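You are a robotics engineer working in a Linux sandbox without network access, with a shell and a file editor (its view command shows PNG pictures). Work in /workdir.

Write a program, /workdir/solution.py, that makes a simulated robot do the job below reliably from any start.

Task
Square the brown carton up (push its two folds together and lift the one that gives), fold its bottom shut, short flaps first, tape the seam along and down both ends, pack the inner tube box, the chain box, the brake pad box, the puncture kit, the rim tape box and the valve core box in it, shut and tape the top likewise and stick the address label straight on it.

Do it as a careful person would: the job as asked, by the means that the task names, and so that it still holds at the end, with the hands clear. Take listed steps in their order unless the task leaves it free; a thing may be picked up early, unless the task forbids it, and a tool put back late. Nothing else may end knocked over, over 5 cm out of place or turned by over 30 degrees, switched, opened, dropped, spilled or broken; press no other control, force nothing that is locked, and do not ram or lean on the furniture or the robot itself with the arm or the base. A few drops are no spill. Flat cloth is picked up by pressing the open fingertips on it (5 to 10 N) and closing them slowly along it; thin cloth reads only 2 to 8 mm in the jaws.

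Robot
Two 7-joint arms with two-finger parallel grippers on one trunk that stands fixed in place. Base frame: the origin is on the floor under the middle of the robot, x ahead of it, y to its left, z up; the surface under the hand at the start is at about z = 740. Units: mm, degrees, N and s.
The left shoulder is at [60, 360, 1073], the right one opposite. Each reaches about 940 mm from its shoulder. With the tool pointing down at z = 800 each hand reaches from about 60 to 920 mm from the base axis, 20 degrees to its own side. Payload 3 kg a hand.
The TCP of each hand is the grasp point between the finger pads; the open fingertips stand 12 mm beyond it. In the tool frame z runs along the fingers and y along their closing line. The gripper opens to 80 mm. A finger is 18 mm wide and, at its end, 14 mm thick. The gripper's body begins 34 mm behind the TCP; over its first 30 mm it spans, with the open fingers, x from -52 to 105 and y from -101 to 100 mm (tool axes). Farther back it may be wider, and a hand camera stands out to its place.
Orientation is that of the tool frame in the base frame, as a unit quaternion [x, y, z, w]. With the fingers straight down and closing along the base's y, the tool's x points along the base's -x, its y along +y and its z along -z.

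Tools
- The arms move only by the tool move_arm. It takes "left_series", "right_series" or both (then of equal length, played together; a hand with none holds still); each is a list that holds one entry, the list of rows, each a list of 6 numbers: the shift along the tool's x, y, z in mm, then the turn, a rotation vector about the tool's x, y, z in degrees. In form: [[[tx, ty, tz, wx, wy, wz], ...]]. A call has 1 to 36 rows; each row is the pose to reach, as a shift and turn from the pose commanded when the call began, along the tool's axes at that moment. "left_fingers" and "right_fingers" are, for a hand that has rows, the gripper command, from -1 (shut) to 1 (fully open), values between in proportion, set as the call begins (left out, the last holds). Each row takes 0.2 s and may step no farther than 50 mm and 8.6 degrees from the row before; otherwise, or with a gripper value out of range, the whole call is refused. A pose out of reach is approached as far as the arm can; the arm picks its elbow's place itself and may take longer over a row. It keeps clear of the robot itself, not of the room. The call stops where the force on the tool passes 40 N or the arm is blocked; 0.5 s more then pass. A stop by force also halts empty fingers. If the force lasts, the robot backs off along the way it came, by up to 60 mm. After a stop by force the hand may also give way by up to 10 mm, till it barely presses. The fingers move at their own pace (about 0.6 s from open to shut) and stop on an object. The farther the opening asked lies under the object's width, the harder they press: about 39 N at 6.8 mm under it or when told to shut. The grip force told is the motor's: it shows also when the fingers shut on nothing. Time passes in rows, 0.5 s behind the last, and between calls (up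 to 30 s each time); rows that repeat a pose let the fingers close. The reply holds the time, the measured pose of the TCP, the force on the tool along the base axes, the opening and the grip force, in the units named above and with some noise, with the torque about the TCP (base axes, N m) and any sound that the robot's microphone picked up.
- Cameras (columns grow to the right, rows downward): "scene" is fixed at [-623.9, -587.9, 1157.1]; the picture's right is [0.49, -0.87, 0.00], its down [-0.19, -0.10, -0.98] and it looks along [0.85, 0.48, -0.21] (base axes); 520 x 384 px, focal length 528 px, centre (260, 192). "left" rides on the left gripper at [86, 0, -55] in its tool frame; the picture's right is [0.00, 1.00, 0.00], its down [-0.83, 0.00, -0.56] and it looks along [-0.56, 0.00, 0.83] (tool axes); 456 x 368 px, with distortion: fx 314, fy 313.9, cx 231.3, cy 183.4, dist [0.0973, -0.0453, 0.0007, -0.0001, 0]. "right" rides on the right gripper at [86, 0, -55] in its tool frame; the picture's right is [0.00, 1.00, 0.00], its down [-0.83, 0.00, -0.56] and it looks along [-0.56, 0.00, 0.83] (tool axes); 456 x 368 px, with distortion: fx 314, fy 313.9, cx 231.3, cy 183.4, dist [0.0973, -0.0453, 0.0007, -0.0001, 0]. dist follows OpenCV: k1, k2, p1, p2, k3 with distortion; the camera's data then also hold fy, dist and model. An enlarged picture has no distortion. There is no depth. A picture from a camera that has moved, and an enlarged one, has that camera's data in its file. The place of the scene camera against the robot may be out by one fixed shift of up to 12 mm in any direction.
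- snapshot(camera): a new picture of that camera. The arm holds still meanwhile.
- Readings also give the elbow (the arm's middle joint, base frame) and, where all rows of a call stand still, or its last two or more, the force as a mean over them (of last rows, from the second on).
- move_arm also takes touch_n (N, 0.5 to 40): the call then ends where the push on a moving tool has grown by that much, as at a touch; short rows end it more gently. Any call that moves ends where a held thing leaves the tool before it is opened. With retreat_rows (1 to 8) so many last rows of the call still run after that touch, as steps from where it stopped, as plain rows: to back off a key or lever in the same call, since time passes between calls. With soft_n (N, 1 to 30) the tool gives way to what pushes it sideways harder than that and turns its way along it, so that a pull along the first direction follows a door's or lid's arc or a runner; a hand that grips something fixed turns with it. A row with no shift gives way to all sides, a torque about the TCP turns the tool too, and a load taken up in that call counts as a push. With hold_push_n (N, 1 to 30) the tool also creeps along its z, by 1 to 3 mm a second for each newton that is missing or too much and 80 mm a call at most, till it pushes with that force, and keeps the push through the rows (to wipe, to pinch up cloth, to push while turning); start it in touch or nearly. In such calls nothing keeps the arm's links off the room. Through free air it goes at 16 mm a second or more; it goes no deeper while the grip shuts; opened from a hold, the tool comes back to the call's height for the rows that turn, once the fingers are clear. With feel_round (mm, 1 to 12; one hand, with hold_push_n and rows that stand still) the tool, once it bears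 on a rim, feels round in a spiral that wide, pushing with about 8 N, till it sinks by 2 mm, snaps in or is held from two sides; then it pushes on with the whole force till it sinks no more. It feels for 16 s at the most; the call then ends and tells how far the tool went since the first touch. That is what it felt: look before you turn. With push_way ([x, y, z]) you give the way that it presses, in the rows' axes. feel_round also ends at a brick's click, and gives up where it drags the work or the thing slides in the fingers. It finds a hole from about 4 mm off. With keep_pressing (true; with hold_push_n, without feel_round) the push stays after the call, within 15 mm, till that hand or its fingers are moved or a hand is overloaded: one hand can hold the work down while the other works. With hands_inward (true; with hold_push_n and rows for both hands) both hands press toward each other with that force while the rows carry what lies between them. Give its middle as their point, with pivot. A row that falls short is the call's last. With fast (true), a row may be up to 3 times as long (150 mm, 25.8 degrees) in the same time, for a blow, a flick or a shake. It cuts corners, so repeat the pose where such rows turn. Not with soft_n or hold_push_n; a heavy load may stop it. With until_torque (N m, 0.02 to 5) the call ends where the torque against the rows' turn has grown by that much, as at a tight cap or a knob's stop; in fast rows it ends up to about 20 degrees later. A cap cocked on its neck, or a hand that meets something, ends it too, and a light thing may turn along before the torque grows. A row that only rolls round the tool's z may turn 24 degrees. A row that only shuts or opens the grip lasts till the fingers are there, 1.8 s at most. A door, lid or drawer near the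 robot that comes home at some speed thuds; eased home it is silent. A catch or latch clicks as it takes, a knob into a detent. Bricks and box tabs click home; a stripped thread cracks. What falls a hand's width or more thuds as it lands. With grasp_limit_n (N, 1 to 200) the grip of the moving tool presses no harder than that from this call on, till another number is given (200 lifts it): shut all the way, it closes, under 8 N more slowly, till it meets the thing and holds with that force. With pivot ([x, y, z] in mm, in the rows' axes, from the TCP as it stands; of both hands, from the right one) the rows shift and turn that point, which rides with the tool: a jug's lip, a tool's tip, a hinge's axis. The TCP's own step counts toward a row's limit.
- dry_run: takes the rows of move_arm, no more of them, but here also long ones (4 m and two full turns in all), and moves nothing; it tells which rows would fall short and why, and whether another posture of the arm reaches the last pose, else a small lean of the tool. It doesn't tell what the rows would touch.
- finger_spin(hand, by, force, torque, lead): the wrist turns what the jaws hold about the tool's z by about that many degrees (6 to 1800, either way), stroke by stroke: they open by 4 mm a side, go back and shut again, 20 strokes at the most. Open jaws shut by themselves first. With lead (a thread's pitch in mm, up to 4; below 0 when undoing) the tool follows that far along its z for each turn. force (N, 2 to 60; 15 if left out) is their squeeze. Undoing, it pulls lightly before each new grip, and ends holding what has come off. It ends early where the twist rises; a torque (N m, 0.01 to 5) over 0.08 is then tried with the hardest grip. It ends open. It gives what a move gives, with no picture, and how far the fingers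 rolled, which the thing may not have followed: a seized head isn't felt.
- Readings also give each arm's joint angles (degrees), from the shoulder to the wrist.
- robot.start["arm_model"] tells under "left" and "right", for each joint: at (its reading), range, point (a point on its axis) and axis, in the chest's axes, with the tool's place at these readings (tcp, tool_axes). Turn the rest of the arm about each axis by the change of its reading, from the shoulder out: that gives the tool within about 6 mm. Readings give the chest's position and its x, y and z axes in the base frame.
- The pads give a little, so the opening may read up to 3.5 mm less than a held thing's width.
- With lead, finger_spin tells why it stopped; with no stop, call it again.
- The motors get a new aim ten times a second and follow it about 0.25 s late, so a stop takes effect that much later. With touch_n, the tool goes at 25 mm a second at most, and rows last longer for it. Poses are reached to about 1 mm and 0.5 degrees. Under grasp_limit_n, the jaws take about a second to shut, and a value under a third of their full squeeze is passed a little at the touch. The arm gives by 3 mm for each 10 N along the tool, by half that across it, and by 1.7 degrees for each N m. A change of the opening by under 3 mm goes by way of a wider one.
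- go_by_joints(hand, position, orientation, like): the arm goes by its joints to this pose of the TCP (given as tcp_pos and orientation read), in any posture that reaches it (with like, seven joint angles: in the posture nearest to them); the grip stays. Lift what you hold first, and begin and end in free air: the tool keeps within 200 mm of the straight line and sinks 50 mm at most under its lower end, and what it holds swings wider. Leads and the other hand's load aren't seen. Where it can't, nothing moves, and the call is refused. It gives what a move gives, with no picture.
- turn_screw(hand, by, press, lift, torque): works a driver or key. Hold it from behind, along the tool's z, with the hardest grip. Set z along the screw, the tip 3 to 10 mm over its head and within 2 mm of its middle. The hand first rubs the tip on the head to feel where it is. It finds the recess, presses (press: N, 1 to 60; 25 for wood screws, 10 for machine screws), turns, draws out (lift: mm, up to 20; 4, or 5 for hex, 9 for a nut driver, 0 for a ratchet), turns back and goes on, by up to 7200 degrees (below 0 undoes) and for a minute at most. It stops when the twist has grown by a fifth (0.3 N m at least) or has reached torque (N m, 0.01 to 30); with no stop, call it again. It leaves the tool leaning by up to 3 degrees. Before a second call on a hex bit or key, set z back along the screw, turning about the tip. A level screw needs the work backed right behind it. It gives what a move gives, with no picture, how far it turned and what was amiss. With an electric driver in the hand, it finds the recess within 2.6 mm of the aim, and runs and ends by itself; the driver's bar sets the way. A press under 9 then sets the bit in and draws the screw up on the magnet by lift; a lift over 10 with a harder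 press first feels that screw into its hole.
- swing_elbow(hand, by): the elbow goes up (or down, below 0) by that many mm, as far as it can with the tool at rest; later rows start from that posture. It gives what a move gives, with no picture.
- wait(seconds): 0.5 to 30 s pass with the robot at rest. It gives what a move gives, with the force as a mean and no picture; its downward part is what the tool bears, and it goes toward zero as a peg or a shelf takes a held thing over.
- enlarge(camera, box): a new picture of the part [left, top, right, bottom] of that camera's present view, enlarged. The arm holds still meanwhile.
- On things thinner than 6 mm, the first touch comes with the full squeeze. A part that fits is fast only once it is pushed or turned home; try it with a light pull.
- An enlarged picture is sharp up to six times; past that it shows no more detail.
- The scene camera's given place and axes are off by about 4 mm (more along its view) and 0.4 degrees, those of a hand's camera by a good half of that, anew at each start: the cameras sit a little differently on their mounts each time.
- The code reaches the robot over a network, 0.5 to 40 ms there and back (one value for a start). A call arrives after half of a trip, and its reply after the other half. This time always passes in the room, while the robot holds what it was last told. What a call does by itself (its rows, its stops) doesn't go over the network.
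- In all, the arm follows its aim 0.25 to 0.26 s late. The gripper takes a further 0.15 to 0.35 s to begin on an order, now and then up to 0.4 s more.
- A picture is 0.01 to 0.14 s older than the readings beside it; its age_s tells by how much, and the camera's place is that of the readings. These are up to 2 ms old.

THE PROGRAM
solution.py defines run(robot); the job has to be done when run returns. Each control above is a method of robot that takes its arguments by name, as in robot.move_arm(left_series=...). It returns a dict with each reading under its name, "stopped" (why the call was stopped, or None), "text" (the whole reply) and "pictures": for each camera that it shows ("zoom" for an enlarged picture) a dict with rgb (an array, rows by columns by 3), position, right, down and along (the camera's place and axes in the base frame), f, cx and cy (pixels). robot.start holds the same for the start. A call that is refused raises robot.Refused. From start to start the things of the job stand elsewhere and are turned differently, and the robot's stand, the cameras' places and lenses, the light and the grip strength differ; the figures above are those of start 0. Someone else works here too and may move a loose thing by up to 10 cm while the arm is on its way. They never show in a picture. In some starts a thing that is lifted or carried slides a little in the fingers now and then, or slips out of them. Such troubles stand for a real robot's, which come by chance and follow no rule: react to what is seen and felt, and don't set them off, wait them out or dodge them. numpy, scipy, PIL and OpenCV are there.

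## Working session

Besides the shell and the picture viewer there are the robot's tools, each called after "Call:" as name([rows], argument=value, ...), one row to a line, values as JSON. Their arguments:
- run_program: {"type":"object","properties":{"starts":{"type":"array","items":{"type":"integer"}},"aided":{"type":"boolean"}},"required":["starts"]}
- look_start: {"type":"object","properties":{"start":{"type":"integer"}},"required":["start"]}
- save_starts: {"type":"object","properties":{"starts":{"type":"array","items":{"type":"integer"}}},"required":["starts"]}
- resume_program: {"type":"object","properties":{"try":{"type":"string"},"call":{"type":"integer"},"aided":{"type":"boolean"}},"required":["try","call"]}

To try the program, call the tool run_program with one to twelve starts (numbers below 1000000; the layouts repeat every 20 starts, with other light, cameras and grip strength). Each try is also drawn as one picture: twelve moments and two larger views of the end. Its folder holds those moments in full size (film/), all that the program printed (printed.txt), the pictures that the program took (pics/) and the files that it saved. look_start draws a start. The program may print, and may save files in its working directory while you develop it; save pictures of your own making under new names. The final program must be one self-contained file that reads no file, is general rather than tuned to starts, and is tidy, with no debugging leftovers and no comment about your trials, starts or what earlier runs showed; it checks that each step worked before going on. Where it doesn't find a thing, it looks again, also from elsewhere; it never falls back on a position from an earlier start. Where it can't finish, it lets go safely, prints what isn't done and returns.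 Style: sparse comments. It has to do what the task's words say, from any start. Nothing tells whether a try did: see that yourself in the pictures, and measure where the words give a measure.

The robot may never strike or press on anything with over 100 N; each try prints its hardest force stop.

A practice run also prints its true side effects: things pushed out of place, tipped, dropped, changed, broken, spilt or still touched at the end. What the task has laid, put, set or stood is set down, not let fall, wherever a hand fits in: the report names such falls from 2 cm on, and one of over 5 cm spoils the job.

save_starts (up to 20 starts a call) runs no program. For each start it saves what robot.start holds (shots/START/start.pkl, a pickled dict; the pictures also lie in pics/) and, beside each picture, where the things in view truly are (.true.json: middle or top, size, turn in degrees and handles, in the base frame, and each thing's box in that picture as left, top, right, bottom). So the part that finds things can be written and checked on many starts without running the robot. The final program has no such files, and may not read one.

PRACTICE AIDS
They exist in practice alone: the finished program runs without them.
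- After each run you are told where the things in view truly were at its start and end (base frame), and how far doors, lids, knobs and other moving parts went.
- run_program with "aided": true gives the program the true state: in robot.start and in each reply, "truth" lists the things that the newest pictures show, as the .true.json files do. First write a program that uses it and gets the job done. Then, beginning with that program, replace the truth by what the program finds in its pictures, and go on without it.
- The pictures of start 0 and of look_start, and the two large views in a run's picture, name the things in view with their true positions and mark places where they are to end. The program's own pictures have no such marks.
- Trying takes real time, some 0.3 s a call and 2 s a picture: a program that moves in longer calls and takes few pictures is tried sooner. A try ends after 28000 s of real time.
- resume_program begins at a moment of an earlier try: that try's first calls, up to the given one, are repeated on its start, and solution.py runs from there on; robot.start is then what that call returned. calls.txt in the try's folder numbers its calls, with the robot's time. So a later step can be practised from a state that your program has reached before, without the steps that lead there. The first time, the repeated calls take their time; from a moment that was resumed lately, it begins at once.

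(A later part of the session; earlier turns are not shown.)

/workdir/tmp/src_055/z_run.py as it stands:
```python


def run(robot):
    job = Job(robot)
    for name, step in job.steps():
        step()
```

```bash
cd /workdir; sed -n 420,900p src/f_job.py; cat src/z_run.py
```

```text
        work = joined(carried(both(on_tube, (-15, rolls)), standing)[::order], both(on_short, (self.rim, 0), (self.rim, 170)),
                      both(on_end, (-20, self.rim - 27, 15)))
        goal = self.plan(tube, range(72, 97, 8), work)
        grip = TUBE_GRIP * Z, np.eye(3)
        ends = mul(tube, grip), mul(mul(goal, standing), grip)
        way = [mul(at_height(between(*ends, k), TABLE + 215), inv(grip)) for k in np.linspace(0, 1, 13)]
        held = self.clamp(tube, lambda side, press: on_tube(side, press, rolls), [*way[::4], mul(goal, standing)], hands, 72, 20)[::order]
        self.bot.above = TABLE + 280
        self.bear(*carried(held, *way), step=25, turn=5)
        self.carton = goal
        self.set_down(mul(goal, standing), held, both(on_tube, (-20, rolls))[::order])
        self.see_carton()

    def fold_shorts(self):
        """Bends both short flaps in so far that they stay down."""
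        rim, end = self.rim, 170 if self.rim == RIM_BOTTOM_UP else 135
        begin = round(min(self.flaps[:2])) if min(self.flaps[:2]) < -15 else 0
        self.start_at(on_short, (rim, begin, 0, 20), (rim, end), 80)
        self.sweep(on_short, [(rim, a) for a in (*range(begin, 0, 8), *range(5, end, 10), end)], step=10, hold=2)
        self.sweep(on_short, [(rim, a) for a in range(end, 69, -15)], step=20)
        self.flaps[:2] = 90 if rim == RIM_BOTTOM_UP else 70
        self.see_carton()
        if min(self.flaps[:2]) < 50:
            raise Failed('the short flaps do not stay down')

    def to_station(self):
        goal = self.station()
        if not is_near(goal, self.carton, 20, 5):
            self.carry(goal)
            self.see_carton()

    def fold_longs(self):
        """Folds both long flaps over the short ones; they spring back about half way."""
        bot, rim, carton = self.bot, self.rim, self.carton
        begin = [round(a) if a < -15 else 0 for a in self.flaps[2:]]

        def arc(side, a):
            return [mul(carton, on_long(side, rim, b)) for b in (*range(a, 0, 8), *range(0, 91, 10))]
        if self.flaps[2] > -35 or self.flaps[3] > 15:
            self.start_at(on_long, (rim, min(begin), 0, 20), (rim, 90), 60)
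            bot.move(arc(1, min(begin)), arc(-1, min(begin)), step=10, hold=2)
        else:
            # The goods keep the short flaps from being bent far in, so one hand holds them down at first.
            bot.travel(mul(carton, on_shorts(40)), mul(carton, on_long(-1, rim, begin[1], 0, 30)), gaps={'left': 80, 'right': 60},
                       then={'left': arc(1, begin[0])[::4], 'right': arc(-1, begin[0])[::4]})
            bot.move(left=mul(carton, on_shorts(-4)), step=12, hold=1)
            bot.move(right=arc(-1, begin[1]) + [mul(carton, on_long(-1, rim, 90, -3.5))], step=10, hold=2)
            beside = mul(carton, on_long(1, rim, begin[0], 0, 30))
            bot.move(left=[mul(carton, on_shorts(90)), up(beside, 100), beside], gaps=60)
            bot.move(left=arc(1, begin[0]), step=10, hold=2)
        # A crease that was bent outward before needs longer to set.
        self.sweep(on_long, [(rim, 90, -3.5)], hold=2 if rim == RIM_BOTTOM_UP else 30)
        self.sweep(on_long, [(rim, 70), (rim, 50), (rim, 30), (rim, 30, 20)], step=15)
        self.flaps[2:] = 42
        self.see_carton()
        if min(self.flaps[2:]) < 28:
            raise Failed('the long flaps do not stay in')

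    def gun_grasp(self, p):
        """The hand on the gun's handle, rolled so far that its body clears the label feeder."""
        options = [(roll / 4, mul(gun_pose(p), (GUN_GRIP[0], rot(X, -roll) @ GUN_GRIP[1]))) for roll in (4, 8, 12, 16)]
        return choose(options, lambda pose: [crowding(hand_points(pose, 55), [feeder_solid(self.label)], 6)])[1]

    def stand_by(self):
        self.bot.travel(left=camera_pose(up(self.carton, 100)[0], Y, 36, 430))

    def see_gun(self):
        self.gun = self.close_in('tape gun', 'right', self.gun, find_gun, self.gun_grasp, 110, 50)

    def slide_gun(self, goal):
        """Slides the lying gun with the fingertips pressed on its roll."""
        bot = self.bot
        begin, end = (mul(gun_pose(p), touch(vec(-105, 57, 24), DOWN)) for p in (self.gun, goal))
        bot.travel(right=up(begin, 20), gaps=60, then={'right': [begin, end]})
        bot.move(right=up(begin, -10), step=4, touch_n=3)
        level = bot.pose('right')[0][2] - 2.5
        for pose in (begin, end):
            bot.move(right=at_height(pose, level), step=4, turn=2, hold=2)
        bot.move(right=up(end, 40), step=15)
        self.gun = goal.copy()

    def take_gun(self):
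        bot, home = self.bot, self.gun if self.gun_home is None else self.gun_home
        self.stand_by()
        self.see_gun()
        if not self.gun[3] and clearance(hand_points(self.gun_grasp(self.gun), 50), [feeder_solid(self.label)]) < -1:
            self.slide_gun(home)
            self.see_gun()
        if self.gun_home is None:
            self.gun_home = vec(*self.gun[:3], 0, 0)
        grasp, ahead, pitch = self.gun_grasp(self.gun), gun_pose(self.gun)[1][:, 0], self.gun[3]
        self.reach('tape gun', 'right', shift(grasp, -9 * ahead), 50)
        # With a finger set against the tape roll, the handle does not twist so easily.
        bot.move(gaps={'right': 30}, hold=2)
        grasp = shift(grasp, 4 * ahead)
        bot.move(right=grasp, step=5)
        self.grip('tape gun', 'right', 22.5, 50)
        head = mul(spot(*self.gun[:3]), (16 * X, np.eye(3)))
        self.gun = self.gun_home
        self.held['right'] = self.gun_grasp(self.gun_home), 55
        self.handle = handle_edge(bot.look('right'), bot.pose('right'))

        def tipped(a):
            held, straight = mul(inv(mul(head, (0 * Z, rot(Y, pitch)))), grasp), shift(GUN_GRIP, vec(-12, 0, 30))
            return mul(up((head[0], head[1] @ rot(Y, a)), 2 + a / 10), between(held, straight, np.interp(a - pitch, (6, 22), (0, 1))))
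        # Held level, the gun would droop between the fingers, so it is first tipped up on its head.
        way = [tipped(pitch + a) for a in (1, 3, *range(6, 43, 4)) if pitch + a < 43 or a < 23]
        bot.move(right=way + eased(way[-1], (grasp[0] + 300 * Z, tipped(55)[1]), 10))

    def droop(self):
        """How far the gun has turned between the fingers since it was picked up."""
        edge = handle_edge(self.bot.look('right'), self.bot.pose('right'))
        droop = 0.85 * np.degrees(np.arctan2(self.handle[2] - edge[2], edge[0]))
        if abs(droop) > 13:
            raise Failed('the tape gun has turned in the fingers')
        return droop

    def put_gun_back(self):
        bot = self.bot
        if self.gun_home is None:
            return
        self.stand_by()
        if 'right' not in self.held and self.gun is not self.gun_home:
            self.take_gun()
        if 'right' in self.held:
            place, opening = self.held['right']
            if 'right' in bot.stuck:
                bot.prepare('right', [up(place, 300), place])
            for dz in (300, 50):
                bot.move(right=eased(bot.aim['right'], up(place, dz), 18))
            self.put('right', place, opening, touch_n=6)
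        self.gun_home = None

    def hold_flaps(self):
        """Presses both long flaps flat with the left hand, closing the fingers so that they don't slide."""
        bot, begin = self.bot, np.clip(min(self.flaps[2:]) - 2, 34, 50)
        r = (35 + 3.5 * cos(begin)) / sin(begin)
        bot.travel(left=mul(self.carton, on_seam(self.rim, 80)), gaps=80)
        for a in (begin, 54, 65, 77):
            dz = r * cos(a) + 3.5 * sin(a) - 3.5 - 1.5 * (a > begin)
            bot.move(left=mul(self.carton, on_seam(self.rim, dz)), gaps=2 * (75 - r * sin(a) + 3.5 * cos(a)))
        bot.move(left=mul(self.carton, on_seam(self.rim, -6)), gaps=2 * (75 - r), step=3, hold=2)

    def lay_tape(self):
        """Rolls the tape up the far end, along the seam and down the near end, and cuts it there."""
        bot, rim, carton = self.bot, self.rim, self.carton
        bot.move(right=eased(bot.aim['right'], mul(carton, shift(taping(rim, 160, 63, 0), -70 * Y)), 20))
        self.hold_flaps()
        roller = Roller(bot, carton, rim, self.droop())
        roller.go(150, 30, 0, step=25)
        roller.go(142, -43, 0, step=25)
        roller.go(131, -43, 0)
        # The tape sticks from about 4 N on, and little more than that turns the handle in the fingers.
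        roller.follow((0, 0), 0, 6, lambda x, z: roller.feeds or roller.presses(4.4, 1.1))
        roller.follow((0, 0), 8, 4.5, lambda x, z: z > -9)
        if not roller.feeds:
            raise Failed('the tape does not stick')
        wall = min(roller.at[0], 118)
        roller.follow((0, 90), 4, 4.5, lambda x, z: x < wall - 16)
        roller.follow((90, 90), 9, 8, lambda x, z: x < wall - 36)
        aside = vec(-40, 110, rim + 83), lean(heading(45), 20)
        bot.move(left=[up(bot.aim['left'], 60), mul(carton, aside), mul(carton, beside_seam(rim, 40))])
        bot.move(left=[mul(carton, beside_seam(rim, dz)) for dz in (8, 4, 1, -2, -7)], gaps=50, step=12, hold=1)
        for x, tilt in ((40, 0), (0, 10), (-35, 25), (-65, 42), (-90, 56)):
            roller.advance(roller.at[0] - x, 8, tilt, step=8)
        roller.advance(5, 6)
        top = roller.at[1]
        roller.follow((90, 180), 5, 5, lambda x, z: z < top - 6)
        # The gun's head would hook on the rim of the wall, so it passes that with a gap.
        wall = roller.at[0]
        for x, z in ((wall - 10, top - 12), (wall - 10, top - 32), (wall - 1, top - 32)):
            roller.go(x, z, 56, step=8)
        roller.normal = 180
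        roller.follow((180, 180), 0, 6, lambda x, z: roller.presses(4.6, 0.5))
        roller.follow((180, 180), 7, 5.5, lambda x, z: z < top - 64)
        for tilt in range(48, 19, -4):
            roller.advance(0, 5, tilt, turn=2)
            if bot.heard('snap') or np.linalg.norm(roller.push) > 13:
                break
        roller.go(*roller.at - (25, 0), roller.tilt, step=5)
        roller.go(-165, 83, 20, step=15)
        bot.move(left=up(bot.aim['left'], 80))

    def tape(self):
        """Tapes the seam; a strip that turns out incomplete gets another one over it."""
        if min(self.flaps[2:]) < 33:
            self.fold_longs()
        if min(self.flaps[2:]) < SHUT or not self.is_taped():
            if self.troubled:
                self.to_station()
            self.take_gun()
            self.lay_tape()
            self.flaps[:] = 90
            self.put_gun_back()
            if not self.is_taped():
                raise Failed('the tape does not run along the seam and down both ends')
        self.see_carton()
        if min(self.flaps[2:]) < SHUT:
            raise Failed('the tape does not hold the flaps shut')
        with contextlib.suppress(Failed):
            self.attempt('put the tape gun back', self.put_gun_back, 3)

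    def is_taped(self):
        views = self.look_around(self.carton, self.rim, place_of(self.carton)[2] - 78, 400)
        return tape_contrast(views, self.carton, self.rim) > 0.1

    def turn_over(self):
        """Turns the carton upright, and sets it down where the goods can be reached beside its open flaps."""
        rim, stay = RIM_UPRIGHT, (0 * Z, np.eye(3))
        if self.rim == rim:
            return

        def turning(k, press=-15):
            carton, tilt = flipping(stay, stay, k)
            return carried(both(on_end, (press, END_GRIP, tilt)), up(carton, {0: END_GRIP - 190, 1: -11 - END_GRIP}.get(k, 0)))
        self.carry(self.plan(self.carton, range(78, 103, 12), joined(both(on_end, (-20, self.rim - 27, 15)), turning(0), turning(0.5))))
        self.see_carton()
        work = joined(turning(1), both(in_flap, ('long', 0, 12), ('long', 115), ('short', 0, 12), ('short', 120)), both(on_short, (rim, SPLAYED, 0, 20), (rim, 135)),
                      [[box_release(name, size) for name, (size, _) in GOODS.items()][::2], []])
        grasps = [self.grasps(name, p) for name, p in self.goods.items()]

        def in_the_way(place):
            solids = carton_solids(place, rim, [SPLAYED - 6] * 4)
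            return sum(choose(options, lambda option: [crowding(option[1], solids, 25)])[0] for options in grasps) / 2
        goal = self.plan(self.carton, range(66, 103, 12), work, in_the_way)
        held = self.clamp(self.carton, lambda side, press: on_end(side, press, END_GRIP, 54), [])
        press = 113.5 - apply(held[0][0], (-9, 0, 12))[0]
        way = [carried(both(on_end, (press, END_GRIP, tilt)), carton)
               for carton, tilt in (flipping(self.carton, goal, k) for k in np.linspace(0, 1, 25))]
        self.bear(*joined(*way), turn=6)
        self.carton, self.rim, self.flaps, self.bot.above = goal, rim, vec(0, 0, 0, 0), TABLE + 205
        self.set_down(mul(goal, (178 * Z, rot(X, 180))), *(both(on_end, (p, END_GRIP, 116)) for p in (press, -25)))
        self.see_carton()

    def splay(self):
        """Bends the top flaps outward, out of the way of the hand."""
        for kind, end in (('long', 115), ('short', 120)):
            self.start_at(in_flap, (kind, 0, 12), (kind, end), 26)
            self.sweep(in_flap, [(kind, a) for a in (*range(0, end, 10), end)], step=12, hold=2)
            self.sweep(in_flap, [(kind, a) for a in range(end, 40, -15)], step=25)
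        self.flaps[:] = SPLAYED
        self.see_carton()
        if max(self.flaps) > -45:
            raise Failed('the top flaps do not stay open')

    def grasps(self, name, p):
        """The ways to take a box, as (cost, (pose, points that the hand passes)), the carton left aside."""
        size, solids, arm = p[3:], self.solids(name), self.bot.arm['left']
        cases = list(itertools.product((0, 90, 180, 270) if size[0] == size[1] else (90, 270), (0, -8, 8, -15, 15)))
        poses = [mul((vec(*p[:2], TABLE + size[2] / 2), rot(Z, p[2] + turn) @ rot(Y, roll)), box_grasp(name, size)) for turn, roll in cases]
        strain = arm.strain([up(pose, dz) for pose in poses for dz in (0, 70)]).reshape(-1, 2).max(1)
        points = [np.vstack([hand_points(up(pose, dz), size[1] + 14) for dz in (0, 30, 60, 90)]) for pose in poses]
        return [(abs(roll) / 4 + more + crowding(option[1], solids, 8), option) for (_, roll), more, option in zip(cases, strain, zip(poses, points))]

    def plan_grasp(self, name, p):
        solids, arm = carton_solids(self.carton, self.rim, self.flaps), self.bot.arm['left']
        twist = arm.split(mul(self.carton, box_release(name, p[3:])))[2]
        return choose(self.grasps(name, p), lambda option: [crowding(option[1], solids), abs(arm.split(option[0])[2] - twist) / 200])[1][0]

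    def pack(self, name):
        bot, fallen = self.bot, name in self.fallen
        if np.linalg.norm(bot.aim['right'][0] - PARKED['right'][0]) > 20:
            bot.travel(right=PARKED['right'])
        try:
            p = self.close_in(name, 'left', self.goods[name], lambda views, near: find_box(views, name, lambda q: self.is_free(q, name), near, fallen),
                              functools.partial(self.plan_grasp, name), 150 if fallen else 45, min(80, self.goods[name][4] + 16))
        except Failed:
            # What slipped over the open carton and is nowhere on the bench has fallen into it.
            if not fallen or bot.reply['stopped'] or np.linalg.norm(self.goods[name][:2] - self.carton[0][:2]) > 190:
                raise
        else:
            self.goods[name] = p
            grasp = self.plan_grasp(name, p)
            self.reach(name, 'left', grasp, p[4] + 18)
            self.grip(name, 'left', p[4] - 1, p[4] + 18)
            self.held['left'] = grasp, p[4] + 18
            self.put('left', mul(self.carton, box_release(name, p[3:])), p[4] + 8, 45)
        del self.goods[name]

    def take_label(self):
        bot = self.bot

        def over_label(distance):
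            bot.travel(right=camera_pose(vec(*self.label[:2], LABEL_Z), -X, 25, distance), gaps=80)
            return [bot.look('right')]
        self.label = self.seek('address label', lambda views: find_label(views, self.label), lambda: over_label(260), lambda: over_label(400))
        end = mul(spot(*self.label, LABEL_Z), (-57 * X, np.eye(3)))

        def peel(slant, *cases):
            return [mul(end, on_label((x, 0, z), slant)) for x, z in cases]

        def strain(slant):
            way = peel(slant, (45, 90), (-8, 23), (14, 3))
            return bot.arm['right'].follow(bot.arm['right'].descend(way[:1], [LABEL_GRIP_SEED])[0], way)
        slant = choose([(0, 45), (12, 36)], strain)[1]
        bot.go('right', peel(slant, (45, 90))[0], LABEL_GRIP_SEED)
        bot.move(right=peel(slant, (-8, 23), (-4, 3), (14, 3)), gaps=44, step=15)
        for x, z, gap in ((14, 3, 24), (16, 9, 14), (19, 17, 8), (27, 28, 7), (29, 31, 0)):
            bot.move(right=peel(slant, (x, z)), gaps=gap, hold=2)
        bot.move(right=peel(slant, (28, 43), (40, 73), (60, 113), (60, 220)), step=10)
        return slant

    def stick_label(self):
        """Lays the label along the seam, its far end first, and presses it down all along."""
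        bot, carton, top = self.bot, self.carton, RIM_UPRIGHT + 3.5

        def lay(*cases):
            return [mul(carton, on_label((x, -33, top + z), slant, curl)) for x, z, curl in cases]

        def press(x, dz):
            return mul(carton, rest(lean(Y, 50), -19, 19, vec(x, -22, top + dz), Z))
        slant = self.take_label()
        bot.travel(left=mul(carton, (vec(37, 150, 210), lean(Y, 50))), gaps=10)
        bot.move(right=lay((13, 170, 52), (13, 100, 52)), step=25)
        bot.move(right=lay((13, 87, 52), (-11, 68, 54), (-24, 44, 58), (-28, 31, 58)), step=5, hold=1)
        bot.move(left=[mul(carton, (vec(37, 80, 170), lean(Y, 50))), press(37, 15)])
        bot.move(left=press(37, -4), step=3, hold=1)
        bot.move(gaps={'right': 26}, hold=2)
        bot.move(right=shift(bot.aim['right'], carton[1] @ (-20, -60, 2)), step=4)
        bot.move(left=press(37, 60), right=up(bot.aim['right'], 150))

    def rub_label(self):
        views = self.look_around(self.carton, self.rim)
        p = find_label(views, place_of(self.carton), TABLE + RIM_UPRIGHT + 3.5)
        if p is None:
            raise Failed('the label is not to be seen on the carton')
        label = spot(*p[:2], place_of(self.carton)[2], TABLE + RIM_UPRIGHT + 3.5)

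        def dab(x, *heights):
            return [mul(label, rest(lean(Y, 0), -19, 19, vec(x, 0, dz), Z)) for dz in heights]
        self.bot.travel(*dab(36, 40), PARKED['right'], gaps=10)
        for x in (36, 0, -36):
            self.bot.move(left=dab(x, 12, 6, 3, 1, -1, -4), step=12, hold=1)
            self.bot.move(left=dab(x, 12), step=8)
        self.see_carton()
        if abs(wrap(p[2] - place_of(self.carton)[2], 90)) > 8:
            raise Failed('the label is crooked')

    def recover(self, trouble):
        """Notes where a dropped thing has to be looked for, frees the hands and looks at the carton again."""
        if isinstance(trouble, Dropped):
            hand = 'left' if 'left hand' in str(trouble) else 'right'
            below = self.bot.pose(hand)
            if self.held.pop(hand, None) and hand == 'right':
                self.gun = vec(*mul(below, inv(GUN_GRIP))[0][:2], self.gun[2], 0, 0)
            elif hand == 'left':
                name = next(name for name in GOODS if name in self.goods)
                self.goods[name][:2] = below[0][:2]
                self.fallen.add(name)
        self.let_go()
        if self.carton is not None:
            self.see_carton()
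        elif self.tube is not None:
            with contextlib.suppress(Failed):
                self.see_tube()

    def attempt(self, name, step, tries=5):
        trouble = None
        for self.troubled in range(tries):
            try:
                if trouble:
                    self.recover(trouble)
                return step()
            except Failed as new:
                trouble = new
                print(f'{name}: {trouble}')
        with contextlib.suppress(Failed):
            self.recover(trouble)
        raise trouble

    def steps(self):
        return [('find the things', self.survey), ('square the carton', self.square), ('stand it bottom up', self.stand_up),
                ('fold the short bottom flaps', self.fold_shorts), ('move it within reach of the tape gun', self.to_station),
                ('fold the long bottom flaps', self.fold_longs), ('tape the bottom', self.tape),
                ('turn it upright', self.turn_over), ('open the top flaps', self.splay),
                *((f'pack the {name}', functools.partial(self.pack, name)) for name in GOODS),
                ('look at the carton', self.see_carton),
                ('fold the short top flaps', self.fold_shorts), ('move it within reach of the tape gun', self.to_station),
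                ('fold the long top flaps', self.fold_longs), ('tape the top', self.tape),
                ('stick the label on', self.stick_label), ('press the label down', self.rub_label)]


def run(robot):
    job = Job(robot)
    steps = job.steps()
    for done, (name, step) in enumerate(steps):
        try:
            job.attempt(name, step)
        except Failed as trouble:
            print(f'Stopped, because {trouble}. Not done:', '; '.join(name for name, _ in steps[done:]))
            return
    print('The carton is packed, taped and labelled.')
```

```bash
cd /workdir; cat src/d_things.py src/e_poses.py
```

```text
# ---------------------------------------------------------------- the things of the job

GOODS = {  # size (long, wide, high) and hue, in the order of packing
    'puncture kit': ((75, 40, 22), 'green'),
    'rim tape box': ((50, 50, 24), 'yellow'),
    'valve core box': ((50, 34, 24), None),
    'brake pad box': ((78, 36, 30), 'red'),
    'inner tube box': ((115, 50, 42), 'blue'),
    'chain box': ((95, 55, 28), None),
}
LABEL_Z = TABLE + 75
GUN_Z = TABLE + 30
RIM_BOTTOM_UP, RIM_UPRIGHT = 177, 101
HINGE = {'long': (Y, 75, 0, 76, 3.5), 'short': (X, 110, -4, 72, 1)}  # outward, offset, drop, length, face


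def rigid(*parts, z=TABLE):
    return lambda p: [apply(spot(*p[:3], z), part) for part in parts]


# The flat carton's origin is the middle of its lower long wall; x runs toward the top flaps.
flat_model = rigid(np.vstack([block((-127, 127), (-259,), (4, 12)), block((-127, 127), (-42,), (12,))]),
                   block((-127, 127), (-108, 108), (0, 3.5)),
                   np.vstack([block((-122, 122), (108,), (3, 7)), block((-122, 122), (-40,), (12,))]))
# The gun's origin is its roller; only the red handle and hub are modelled.
GUN_RED = block((-294, -163), (19.5, 41), (-13, 13)), disc(-105, 57, 37, (24,))
LABEL = block((-57, 57), (-38, 38), (0,))
leaflet_model = rigid(np.vstack([block((0,), (-210, 210), (0,)), block((80,), (-210, 210), (110,))]))


def gun_pose(p):
    """For p = (x, y, yaw, pitch, roll); the last two are zero unless the handle leans on something."""
    return vec(*p[:2], GUN_Z), rot(Z, p[2]) @ rot(Y, p[3]) @ rot(X, p[4])


def gun_model(p):
    return [apply(gun_pose(p), part) for part in GUN_RED]


def box_model(size):
    return rigid(block((-size[0] / 2, size[0] / 2), (-size[1] / 2, size[1] / 2), (0, size[2])))


def box_score(hue):
    def score(view):
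        other = [v for name, v in view.hues.items() if name != hue] + [view.card * (hue not in ('yellow', 'red'))]
        return view.thing * (1 - cv2.medianBlur(np.max(other, 0), 5))
    return score


def red_score(view):
    return view.hues['red']


def flap_frame(kind, side, rim, a):
    """Hinge point, outward, along the flap and out of its outer face, for a flap folded inward by a."""
    axis, offset, drop = HINGE[kind][:3]
    out = side * axis
    return out * offset + (rim + drop) * Z, out, Z * cos(a) - out * sin(a), out * cos(a) + Z * sin(a)


FLAPS = (('short', 1), ('short', -1), ('long', 1), ('long', -1))


def carton_model(rim):
    """The standing carton for p = (x, y, yaw, shear, the four angles of its upper FLAPS); x runs along the seam."""
    def model(p):
        parts = [block((-113.5, 113.5), (-78.5, 78.5), (1, rim - 1))]
        for (kind, side), a in zip(FLAPS, p[4:]):
            hinge, out, along, face = flap_frame(kind, side, rim, a)
            half = 108 if kind == 'long' else 73
            parts.append(hinge + block((-half, half), (0, HINGE[kind][3]), (0, 3.5)) @ [skew(Z) @ out, along, face])
        shear = np.array([[1, 0, 0], [sin(p[3]), 1, 0], [0, 0, 1]])
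        return [apply(spot(*p[:3]), part @ shear) for part in parts]
    return model


def tube_model(p):
    """The squared carton lying on its long wall, for p = (x, y, yaw, shear)."""
    ends = [(s * 113.5 + z * sin(p[3]), z * cos(p[3])) for s in (1, -1) for z in (0, 157)]
    return [apply(spot(*p[:3]), [(x, y, z) for x in (-125, 125) for y, z in ends])]


def find_box(views, name, free, near=None, tumbled=False):
    """A box on the bench as (x, y, yaw, long, wide, high), among the places that `free` accepts, or None."""
    (a, b, c), hue = GOODS[name]
    best = 0.6, None
    for bias, size in ((1, (a, b, c)), (0.93, (a, c, b)), (0.87, (b, c, a)))[:3 if tumbled else 1]:
        model = box_model(size)
        for merit, p in find(views, box_score(hue), model, np.arange(0, 180, 12.), near, 330 if near is None else 240, 9, 3):
            if hue:
                inside = [(v.hues[hue], v.mask(model(p)) * v.valid > 0) for v in views]
                merit *= 0.72 + 0.28 * ramp(max(h[m].sum() / max(m.sum(), 300) for h, m in inside), 0, 0.3)
            if merit * bias > best[0] and free(p):
                best = merit * bias, vec(*p, *size)
    return best[1]


def find_flat(views, near=None):
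    """The place of the flat carton; the slit between its upper flaps tells the two ends apart."""
    merit, p = find(views, lambda v: v.card, flat_model, np.arange(0, 180, 6.), near)[0]
    turned = vec(*apply(spot(*p), (0, -150, 0))[:2], p[2] - 180)

    def slit(q):
        lines = [[v.values(v.light, apply(spot(*q), block((-110, -90, -70, 70, 90, 110), (y,), (12,))))
                  for y in range(-47, -32)] for v in views]
        return min([np.ptp([np.mean(s) for s in line]) * -1 for line in lines if min(map(len, line)) > 2] + [0])
    p, share = fit([(v, v.card, flat_model) for v in views], min(p, turned, key=slit), (9, 9, 5), (6, 4, 3))
    return p if min(merit, share) > 0.45 else None


def find_sheared(views, model, near):
    """The place and shear at which the model of a carton with yielding corners matches best."""
    merit = 0
    for shear in (0, 12, -12, 24, -24):
        more, q = find(views, lambda v: v.card, lambda q: model((*q, shear)), near[2] + np.arange(-24, 25, 6.), near, 130)[0]
        if more > merit + 0.1 or not shear:
            merit, p = more, vec(*q, shear)
        if merit > 0.7:
            break
    return p


def find_tube(views, near):
    """The place and shear of the squared carton lying on its side, or None."""
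    p, share = fit([(v, v.card, tube_model) for v in views], find_sheared(views, tube_model, near), (15, 15, 10, 15))
    return p if share > 0.5 else None


def find_carton(views, rim, near, flaps):
    """The standing carton's p for carton_model, or None; a flap that does not show keeps its given angle."""
    model = carton_model(rim)
    p = vec(*find_sheared(views, lambda q: model((*q, *flaps)), near), *flaps)
    sights = [(v, v.card, model) for v in views]
    gains = [(v, (v.card - 0.5) * v.valid) for v in views]

    def cover(q):
        return sum(gain[v.mask(model(q)) > 0].sum() for v, gain in gains)

    def refine(q):
        for _ in range(2):
            for k, expected in enumerate(flaps, 4):
                trials = [np.r_[q[:k], a, q[k + 1:]] for a in (expected, *range(-90, 91, 9))]
                q = max(trials, key=lambda trial: cover(trial) - 3 * abs(trial[k] - expected))
            q, share = fit(sights, q, (15, 15, 10, 4, 10, 10, 10, 10), (10, 7, 5, 4, 3, 3))
        return q, share
    guesses = [p] if np.linalg.norm(p[:2] - near[:2]) < 8 else [p, vec(*near, 0, *flaps)]
    p, share = max(map(refine, guesses), key=lambda pair: cover(pair[0]))
    return p if share > 0.5 else None


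def find_gun(views, near=None):
    """The gun's p for gun_pose, or None; it is taken to lie flat unless leaning matches clearly better."""
    def match(tilt):
        merit, p = find(views, red_score, lambda q: gun_model((*q, tilt, -tilt)), np.arange(-180, 180, 6.), near, 400 if near is None else 260)[0]
        return merit, vec(*p, tilt, -tilt)
    merit, p = match(0)
    if merit < 0.8 and near is not None:
        sights = [(v, red_score(v), gun_model) for v in views]
        q, share = max((fit(sights, match(tilt)[1], (20, 20, 10, 10, 10), (24, 16, 10, 7, 5, 4, 3, 3)) for tilt in (8, 16, 24)), key=lambda pair: pair[1])
        if share > max(merit + 0.1, 0.6) and np.hypot(*q[3:]) > 5:
            return q
    return p if merit > 0.5 else None


def handle_edge(view, tool):
    """A point, in the tool's frame, on the upper edge of the held gun's handle; its width tells its distance."""
    points, middle = [], int(view.K[0, 2])
    for row in range(170, 231, 5):
        red = view.hues['red'][row] > 0.5
        a, b = middle - np.argmin(red[middle::-1]), middle + np.argmin(red[middle:])
        ray = view.axes @ np.linalg.solve(view.K, ((a + b) / 2, row, 1))
        points.append(view.eye + ray * view.K[0, 0] * 22 / max(b - a - 1, 1))
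    return apply(inv(tool), np.median(points, 0))


def find_label(views, near=None, z=LABEL_Z):
    radius = 330 if near is None else 100
    merit, p = find(views, lambda v: v.white, rigid(LABEL, z=z), np.arange(-90, 90, 8.), near, radius, count=2)[0]
    return vec(*p[:2], wrap(p[2], 180)) if merit > 0.6 else None


def find_leaflet(views, near):
    """The place of the foot of the slanting leaflet behind the work, or None."""
    hits = [search(v, (v.thing + v.grey) / 2, leaflet_model, near, np.arange(-25, 26, 5.), 200, 25)[0] for v in views]
    fits = [fit([(v, v.thing, leaflet_model) for v in views], (x, y, yaw + turn), (40, 60, 10), (24, 18, 12, 8, 5))
            for contrast, x, y, yaw in sorted(hits)[-3:] for turn in (-7, 0, 7) if contrast > 0.15]
    p, share = max(fits, key=lambda pair: pair[1], default=(None, 0))
    return p if share > 0.3 else None


def find_edge(views):
    """How far ahead the bench begins."""
    xs, begins = np.arange(100., 600, 2), []
    for view in views:
        mat = (1 - view.thing) * view.valid
        for y in view.eye[1] + np.arange(-150, 151, 30):
            line = sample(mat, view.project(block(xs, (y,), (TABLE,)))[None])[0] > 0.7
            runs = np.flatnonzero(np.convolve(line, np.ones(8), 'valid') == 8)
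            begins += list(xs[runs[:1]])
    return np.percentile(begins, 20)


def tape_contrast(views, carton, rim):
    """How much more orange than the card the middle is, at the worst place on the seam and the two ends."""
    def contrast(view, xs, zs):
        parts = [view.values(view.red - view.blue, apply(carton, block(xs, ys, zs)))
                 for ys in ((7, 10), (-7, -10), (-50, -42, 42, 50))]
        plus, minus, card = (np.median(part) if len(part) else np.inf for part in parts)
        return min(plus, minus) - card if max(plus, minus) < np.inf else 0
    tops = [max(contrast(view, (x - 4, x, x + 4), (rim + 3.5,)) for view in views) for x in range(-90, 91, 30)]
    ends = [contrast(view, (side * 113.5,), rim - vec(25, 28, 31)) for view, side in zip(views, (1, -1))]
    return min(tops + ends)


# ---------------------------------------------------------------- hand poses in the carton's frame
# side is 1 for the left hand and -1 for the right one; press is how far the aim lies inside the card.

CREASE = -110 * Y  # the edge on which the carton stays while it is opened
OPENING = [(a, np.interp(a, (35, 60, 80, 100, 130), (0, 17, 28, 35, 42)), np.interp(a, (8, 20, 60, 90), (7, 3.5, 2, 1)))
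           for a in (4, 6, 8, 11, 14, 17, *range(20, 131, 5), 134)]
LOWERING = [(140, 36, 1), (130, 30, 1), (120, 23, 1), (110, 15, 1), (101, 8, 1)]
TUBE_STANDING = vec(0, 78.5, 126.5), rot(Z, -90) @ rot(Y, 90)
TUBE_GRIP, END_GRIP = 104, 100
GUN_PITCH = 8  # slanting pads hold the handle over a greater length
GUN_GRIP = vec(-168, 33, 1), lean(-X, GUN_PITCH)
GUN_WEIGHT, GUN_MIDDLE = 4.2 * Z, vec(52, 19, 0)
PARKED = {'left': (vec(430, 400, 1080), DOWN), 'right': (vec(430, -400, 1080), DOWN)}
LABEL_GRIP_SEED = -34, 8, 2, 161, 80, 56, -31
PACKING = {  # place of the box's underside, roll and pitch there, pitch and offset of the grasp
    'puncture kit': ((-52, -32, 8), 18, 8, -4, 24),
    'rim tape box': ((-56, 36, 8), 22, 16, 18, -12),
    'valve core box': ((49, 39, 8), 20, 16, 18, -12),
    'brake pad box': ((50, -31, 8), 18, 8, 2, 25),
    'inner tube box': ((3, 0, 4), 0, 8, 8, 0),
    'chain box': ((3, 0, 46), 0, 4, 4, 0),
}


def on_flat(side, press):
    return rest(lean(side * Y, 5), -40, 40, vec(0, side * 110 - 75, 8 - press), Z)


def on_fold(side, x, twist, opening, tip, press, dz=0):
    """On a fold of the flat carton, opened by `opening`, its lower long wall tipped up by `tip`."""
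    if side > 0:
        p = CREASE + (x, 220 * cos(tip) + 3.5 * sin(min(opening, 90)) - press, 2.5 + 220 * sin(tip) + dz)
        return touch(p, lean(Y, np.clip(opening - tip - 48, 0, 70)), (-9, 0, 12))
    p = CREASE + (x, press - 150 * cos(opening - tip), 4.4 + 150 * sin(opening - tip) + dz)
    twist *= np.interp(opening, (25, 60), (1, 0))
    return touch(p, rot(X, 9 + tip) @ rot(Z, twist) @ DOWN, (-9 * np.clip(twist / 5, -1, 1), -40, 12))


def underside(opening, tip):
    """Points on the two lower walls of the opening carton."""
    folds = 220 * vec(0, cos(tip), sin(tip)), 150 * vec(0, -cos(opening - tip), sin(opening - tip))
    return np.array([CREASE + x * X + k * fold for x in np.linspace(-127, 127, 12) for k in np.linspace(0, 1, 10) for fold in folds])


def sliding(flat, tube, opening):
    """The carton's frame while it is opened and slides on its crease to the place `tube`."""
    return between(flat, tube, np.interp(opening, (10, 50, 130), (0, 0.12, 1)), CREASE)


def on_tube(side, press, rolls):
    return touch(vec(0, side * (113.5 - press), TUBE_GRIP), rot(Y, rolls[side < 0]) @ lean(side * Y, 48), (-9, 0, 12))


def on_end(side, press, height, tilt):
    edge = -9 if tilt < 90 else 9
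    return touch(vec(side * (113.5 - press), 0, height - edge), lean(side * X, tilt), (edge, 0, 12))


def on_short(side, rim, a, off=0, away=0):
    """One finger on the outer face of a short flap that is folded inward by a."""
    hinge, out, along, face = flap_frame('short', side, rim, a)
    tilt = np.interp(a, (130, 170), (15, 5))
    R = frame(-Z * cos(tilt) - out * sin(tilt), Y)
    if a < 0:
        return touch(hinge + 72 * along + (1 + off) * face + away * out, R, (0, -side * 58, -10))
    p = hinge + np.interp(a, (0, 30, 110, 150), (50, 42, 42, 33)) * along + (1 + off) * face + away * out
    return rest(R, -side * 40, -side * 54, p, face)


def on_long(side, rim, a, off=0, away=0):
    """Both fingers on the outer face of a long flap that is folded inward by a; the right hand leans to make room."""
    hinge, out, along, face = flap_frame('long', side, rim, a)
    tilt = 12 if side > 0 else np.interp(a, (0, 60), (28, 42))
    if a < -tilt:
        return touch(hinge + 76 * along + (3.5 + off) * face + away * out, lean(out, tilt), (-9, 0, -18))
    return rest(lean(out, tilt), -30, 30, hinge + 45 * along + (3.5 + off) * face + away * out, face)


def in_flap(side, kind, a, off=0):
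    """Both fingers on the inner face of a top flap that is bent outward by a."""
    hinge, out, along, face = flap_frame(kind, side, RIM_UPRIGHT, -a)
    return rest(lean(out, np.interp(a, (0, 40), (27, 15))), -27, 27, hinge + (HINGE[kind][3] - 20) * along - off * face, -face)


def on_shorts(dz):
    return rest(lean(Y, 8), -40, 40, vec(0, 48, RIM_UPRIGHT - 0.5 + dz), Z)


def on_seam(rim, dz):
    return touch(vec(-60, 0, rim + 3.5 + dz), lean(X, 0))


def beside_seam(rim, dz):
    return rest(lean(Y, 45), -30, 30, vec(20, 58, rim + 3.5 + dz), Z)


def taping(rim, x, z, tilt, grip=GUN_GRIP):
    """The hand that holds the gun's roller at x along the seam and z over the rim, its handle tilted ahead."""
    ahead, behind = X * sin(tilt) - Z * cos(tilt), X * cos(tilt) + Z * sin(tilt)
    return mul((vec(x, 0, rim + z), np.column_stack([ahead, behind, np.cross(ahead, behind)])), grip)


def on_label(p, slant, curl=52):
    """The fingers at the label's free end, coming from its right side at a slant, the end bent up by `curl`."""
    closing, along = vec(sin(curl), 0, cos(curl)), vec(-cos(curl), 0, sin(curl))
    return touch(vec(*p), frame(Y * cos(slant) - along * sin(slant), Y + along))


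def box_grasp(name, size):
    pitch, offset = PACKING[name][3:]
    offset = np.clip(offset, 12 - size[0] / 2, size[0] / 2 - 12)
    return touch(vec(0, offset, size[2] / 2 - 12), lean(Y, -pitch))


def box_release(name, size):
    """The hand that sets a box down in the carton, tilted so that the hand's body stays over the opening."""
    (x, y, z), roll, pitch = PACKING[name][:3]
    grasp = box_grasp(name, size)
    R = rot(Y, -roll * np.sign(x)) @ lean(Y, -pitch) @ grasp[1].T
    return mul((vec(x, y, z + np.abs(R[2]) @ (size[1], size[0], size[2]) / 2), R), grasp)


def flipping(start, end, k):
    """The carton's pose and the hands' tilt when the share k of the turn from bottom up to upright is done."""
    level = between(start, end, k)
    R = level[1] @ rot(X, 180 * k)
    return (level[0] + 190 * Z - R[:, 2] * END_GRIP, R), np.interp(k, (0, 0.35, 0.7, 1), (54, 90, 90, 116))


def both(pose, *cases):
    """The poses of the left and of the right hand for each case."""
    return [[pose(side, *case) for case in cases] for side in (1, -1)]


def joined(*works):
    return [sum(poses, []) for poses in zip(*works)]


def carried(hands, *cartons):
    return [[mul(carton, pose) for carton in cartons for pose in poses] for poses in hands]


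class Roller:
    """Guides the tape gun's roller over the carton by feel. Places and forces are (x, z), as in `taping`."""

    def __init__(self, bot, carton, rim, droop):
        self.bot, self.carton, self.rim = bot, carton, rim
        self.grip = GUN_GRIP[0], lean(-X, GUN_PITCH + droop)
        self.at, self.tilt, self.push, self.normal, self.feeds = vec(0, 0), 0, vec(0, 0), 0, False
        self.width, self.pried = bot.gap('right'), 0

    def go(self, x, z, tilt, step=6, turn=7.5):
        bot, self.at, self.tilt = self.bot, vec(x, z), tilt
        bot.move(right=mul(self.carton, taping(self.rim, x, z, tilt, self.grip)), step=step, turn=turn, hold=1)
        self.feeds |= bot.heard('rip')
        self.pried = bot.gap('right') - self.width
        axes = mul(bot.pose('right'), inv(self.grip))[1]
        ahead = (bot.force('right') + GUN_WEIGHT) @ axes[:, 0]
        # Across the handle, the torque tells the force better than the force reading does.
        torque = 1000 * vec(*bot.reply['right_torque']) + np.cross(axes @ GUN_MIDDLE, GUN_WEIGHT)
        behind = (GUN_GRIP[0][1] * ahead - torque @ axes[:, 2]) / GUN_GRIP[0][0]
        self.push = (axes @ (ahead, behind, 0) @ self.carton[1])[::2]

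    def advance(self, length, want, tilt=None, **pace):
        """One step along the surface, pressing more or less so that the push nears `want`."""
        out = vec(cos(self.normal), sin(self.normal))
        give = 0.3 + cos(self.normal - self.tilt) ** 2
        if self.feeds and self.pried > 0.6 and self.normal != 90:
            want = min(want, 4)
        back = (self.push @ out - want) * give
        if self.push @ out > 2:
            back = max(back, 5 * (self.pried - 1.3))
        self.go(*self.at + length * vec(-out[1], out[0]) + np.clip(back, -3, 6) * out, self.tilt if tilt is None else tilt, **pace)
        if self.pried > 5:
            raise Failed('the roller is caught')

    def presses(self, force, pried):
        """Whether the roller pushes that hard, or as hard as the grip allows."""
        return self.push @ heading(self.normal)[:2] > force or self.pried > pried

    def follow(self, normals, length, want, until):
        """Rolls on over a surface whose normal lies between the two angles."""
        for _ in range(20):
            if until(*self.at):
                return
            turn = wrap(bearing(self.push) + 8 - self.normal) if np.linalg.norm(self.push) > 1.5 else 30
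            self.normal = np.clip(self.normal + np.clip(turn, -40, 30), *normals)
            self.advance(length, want)
        raise Failed('the roller does not follow the carton')
```

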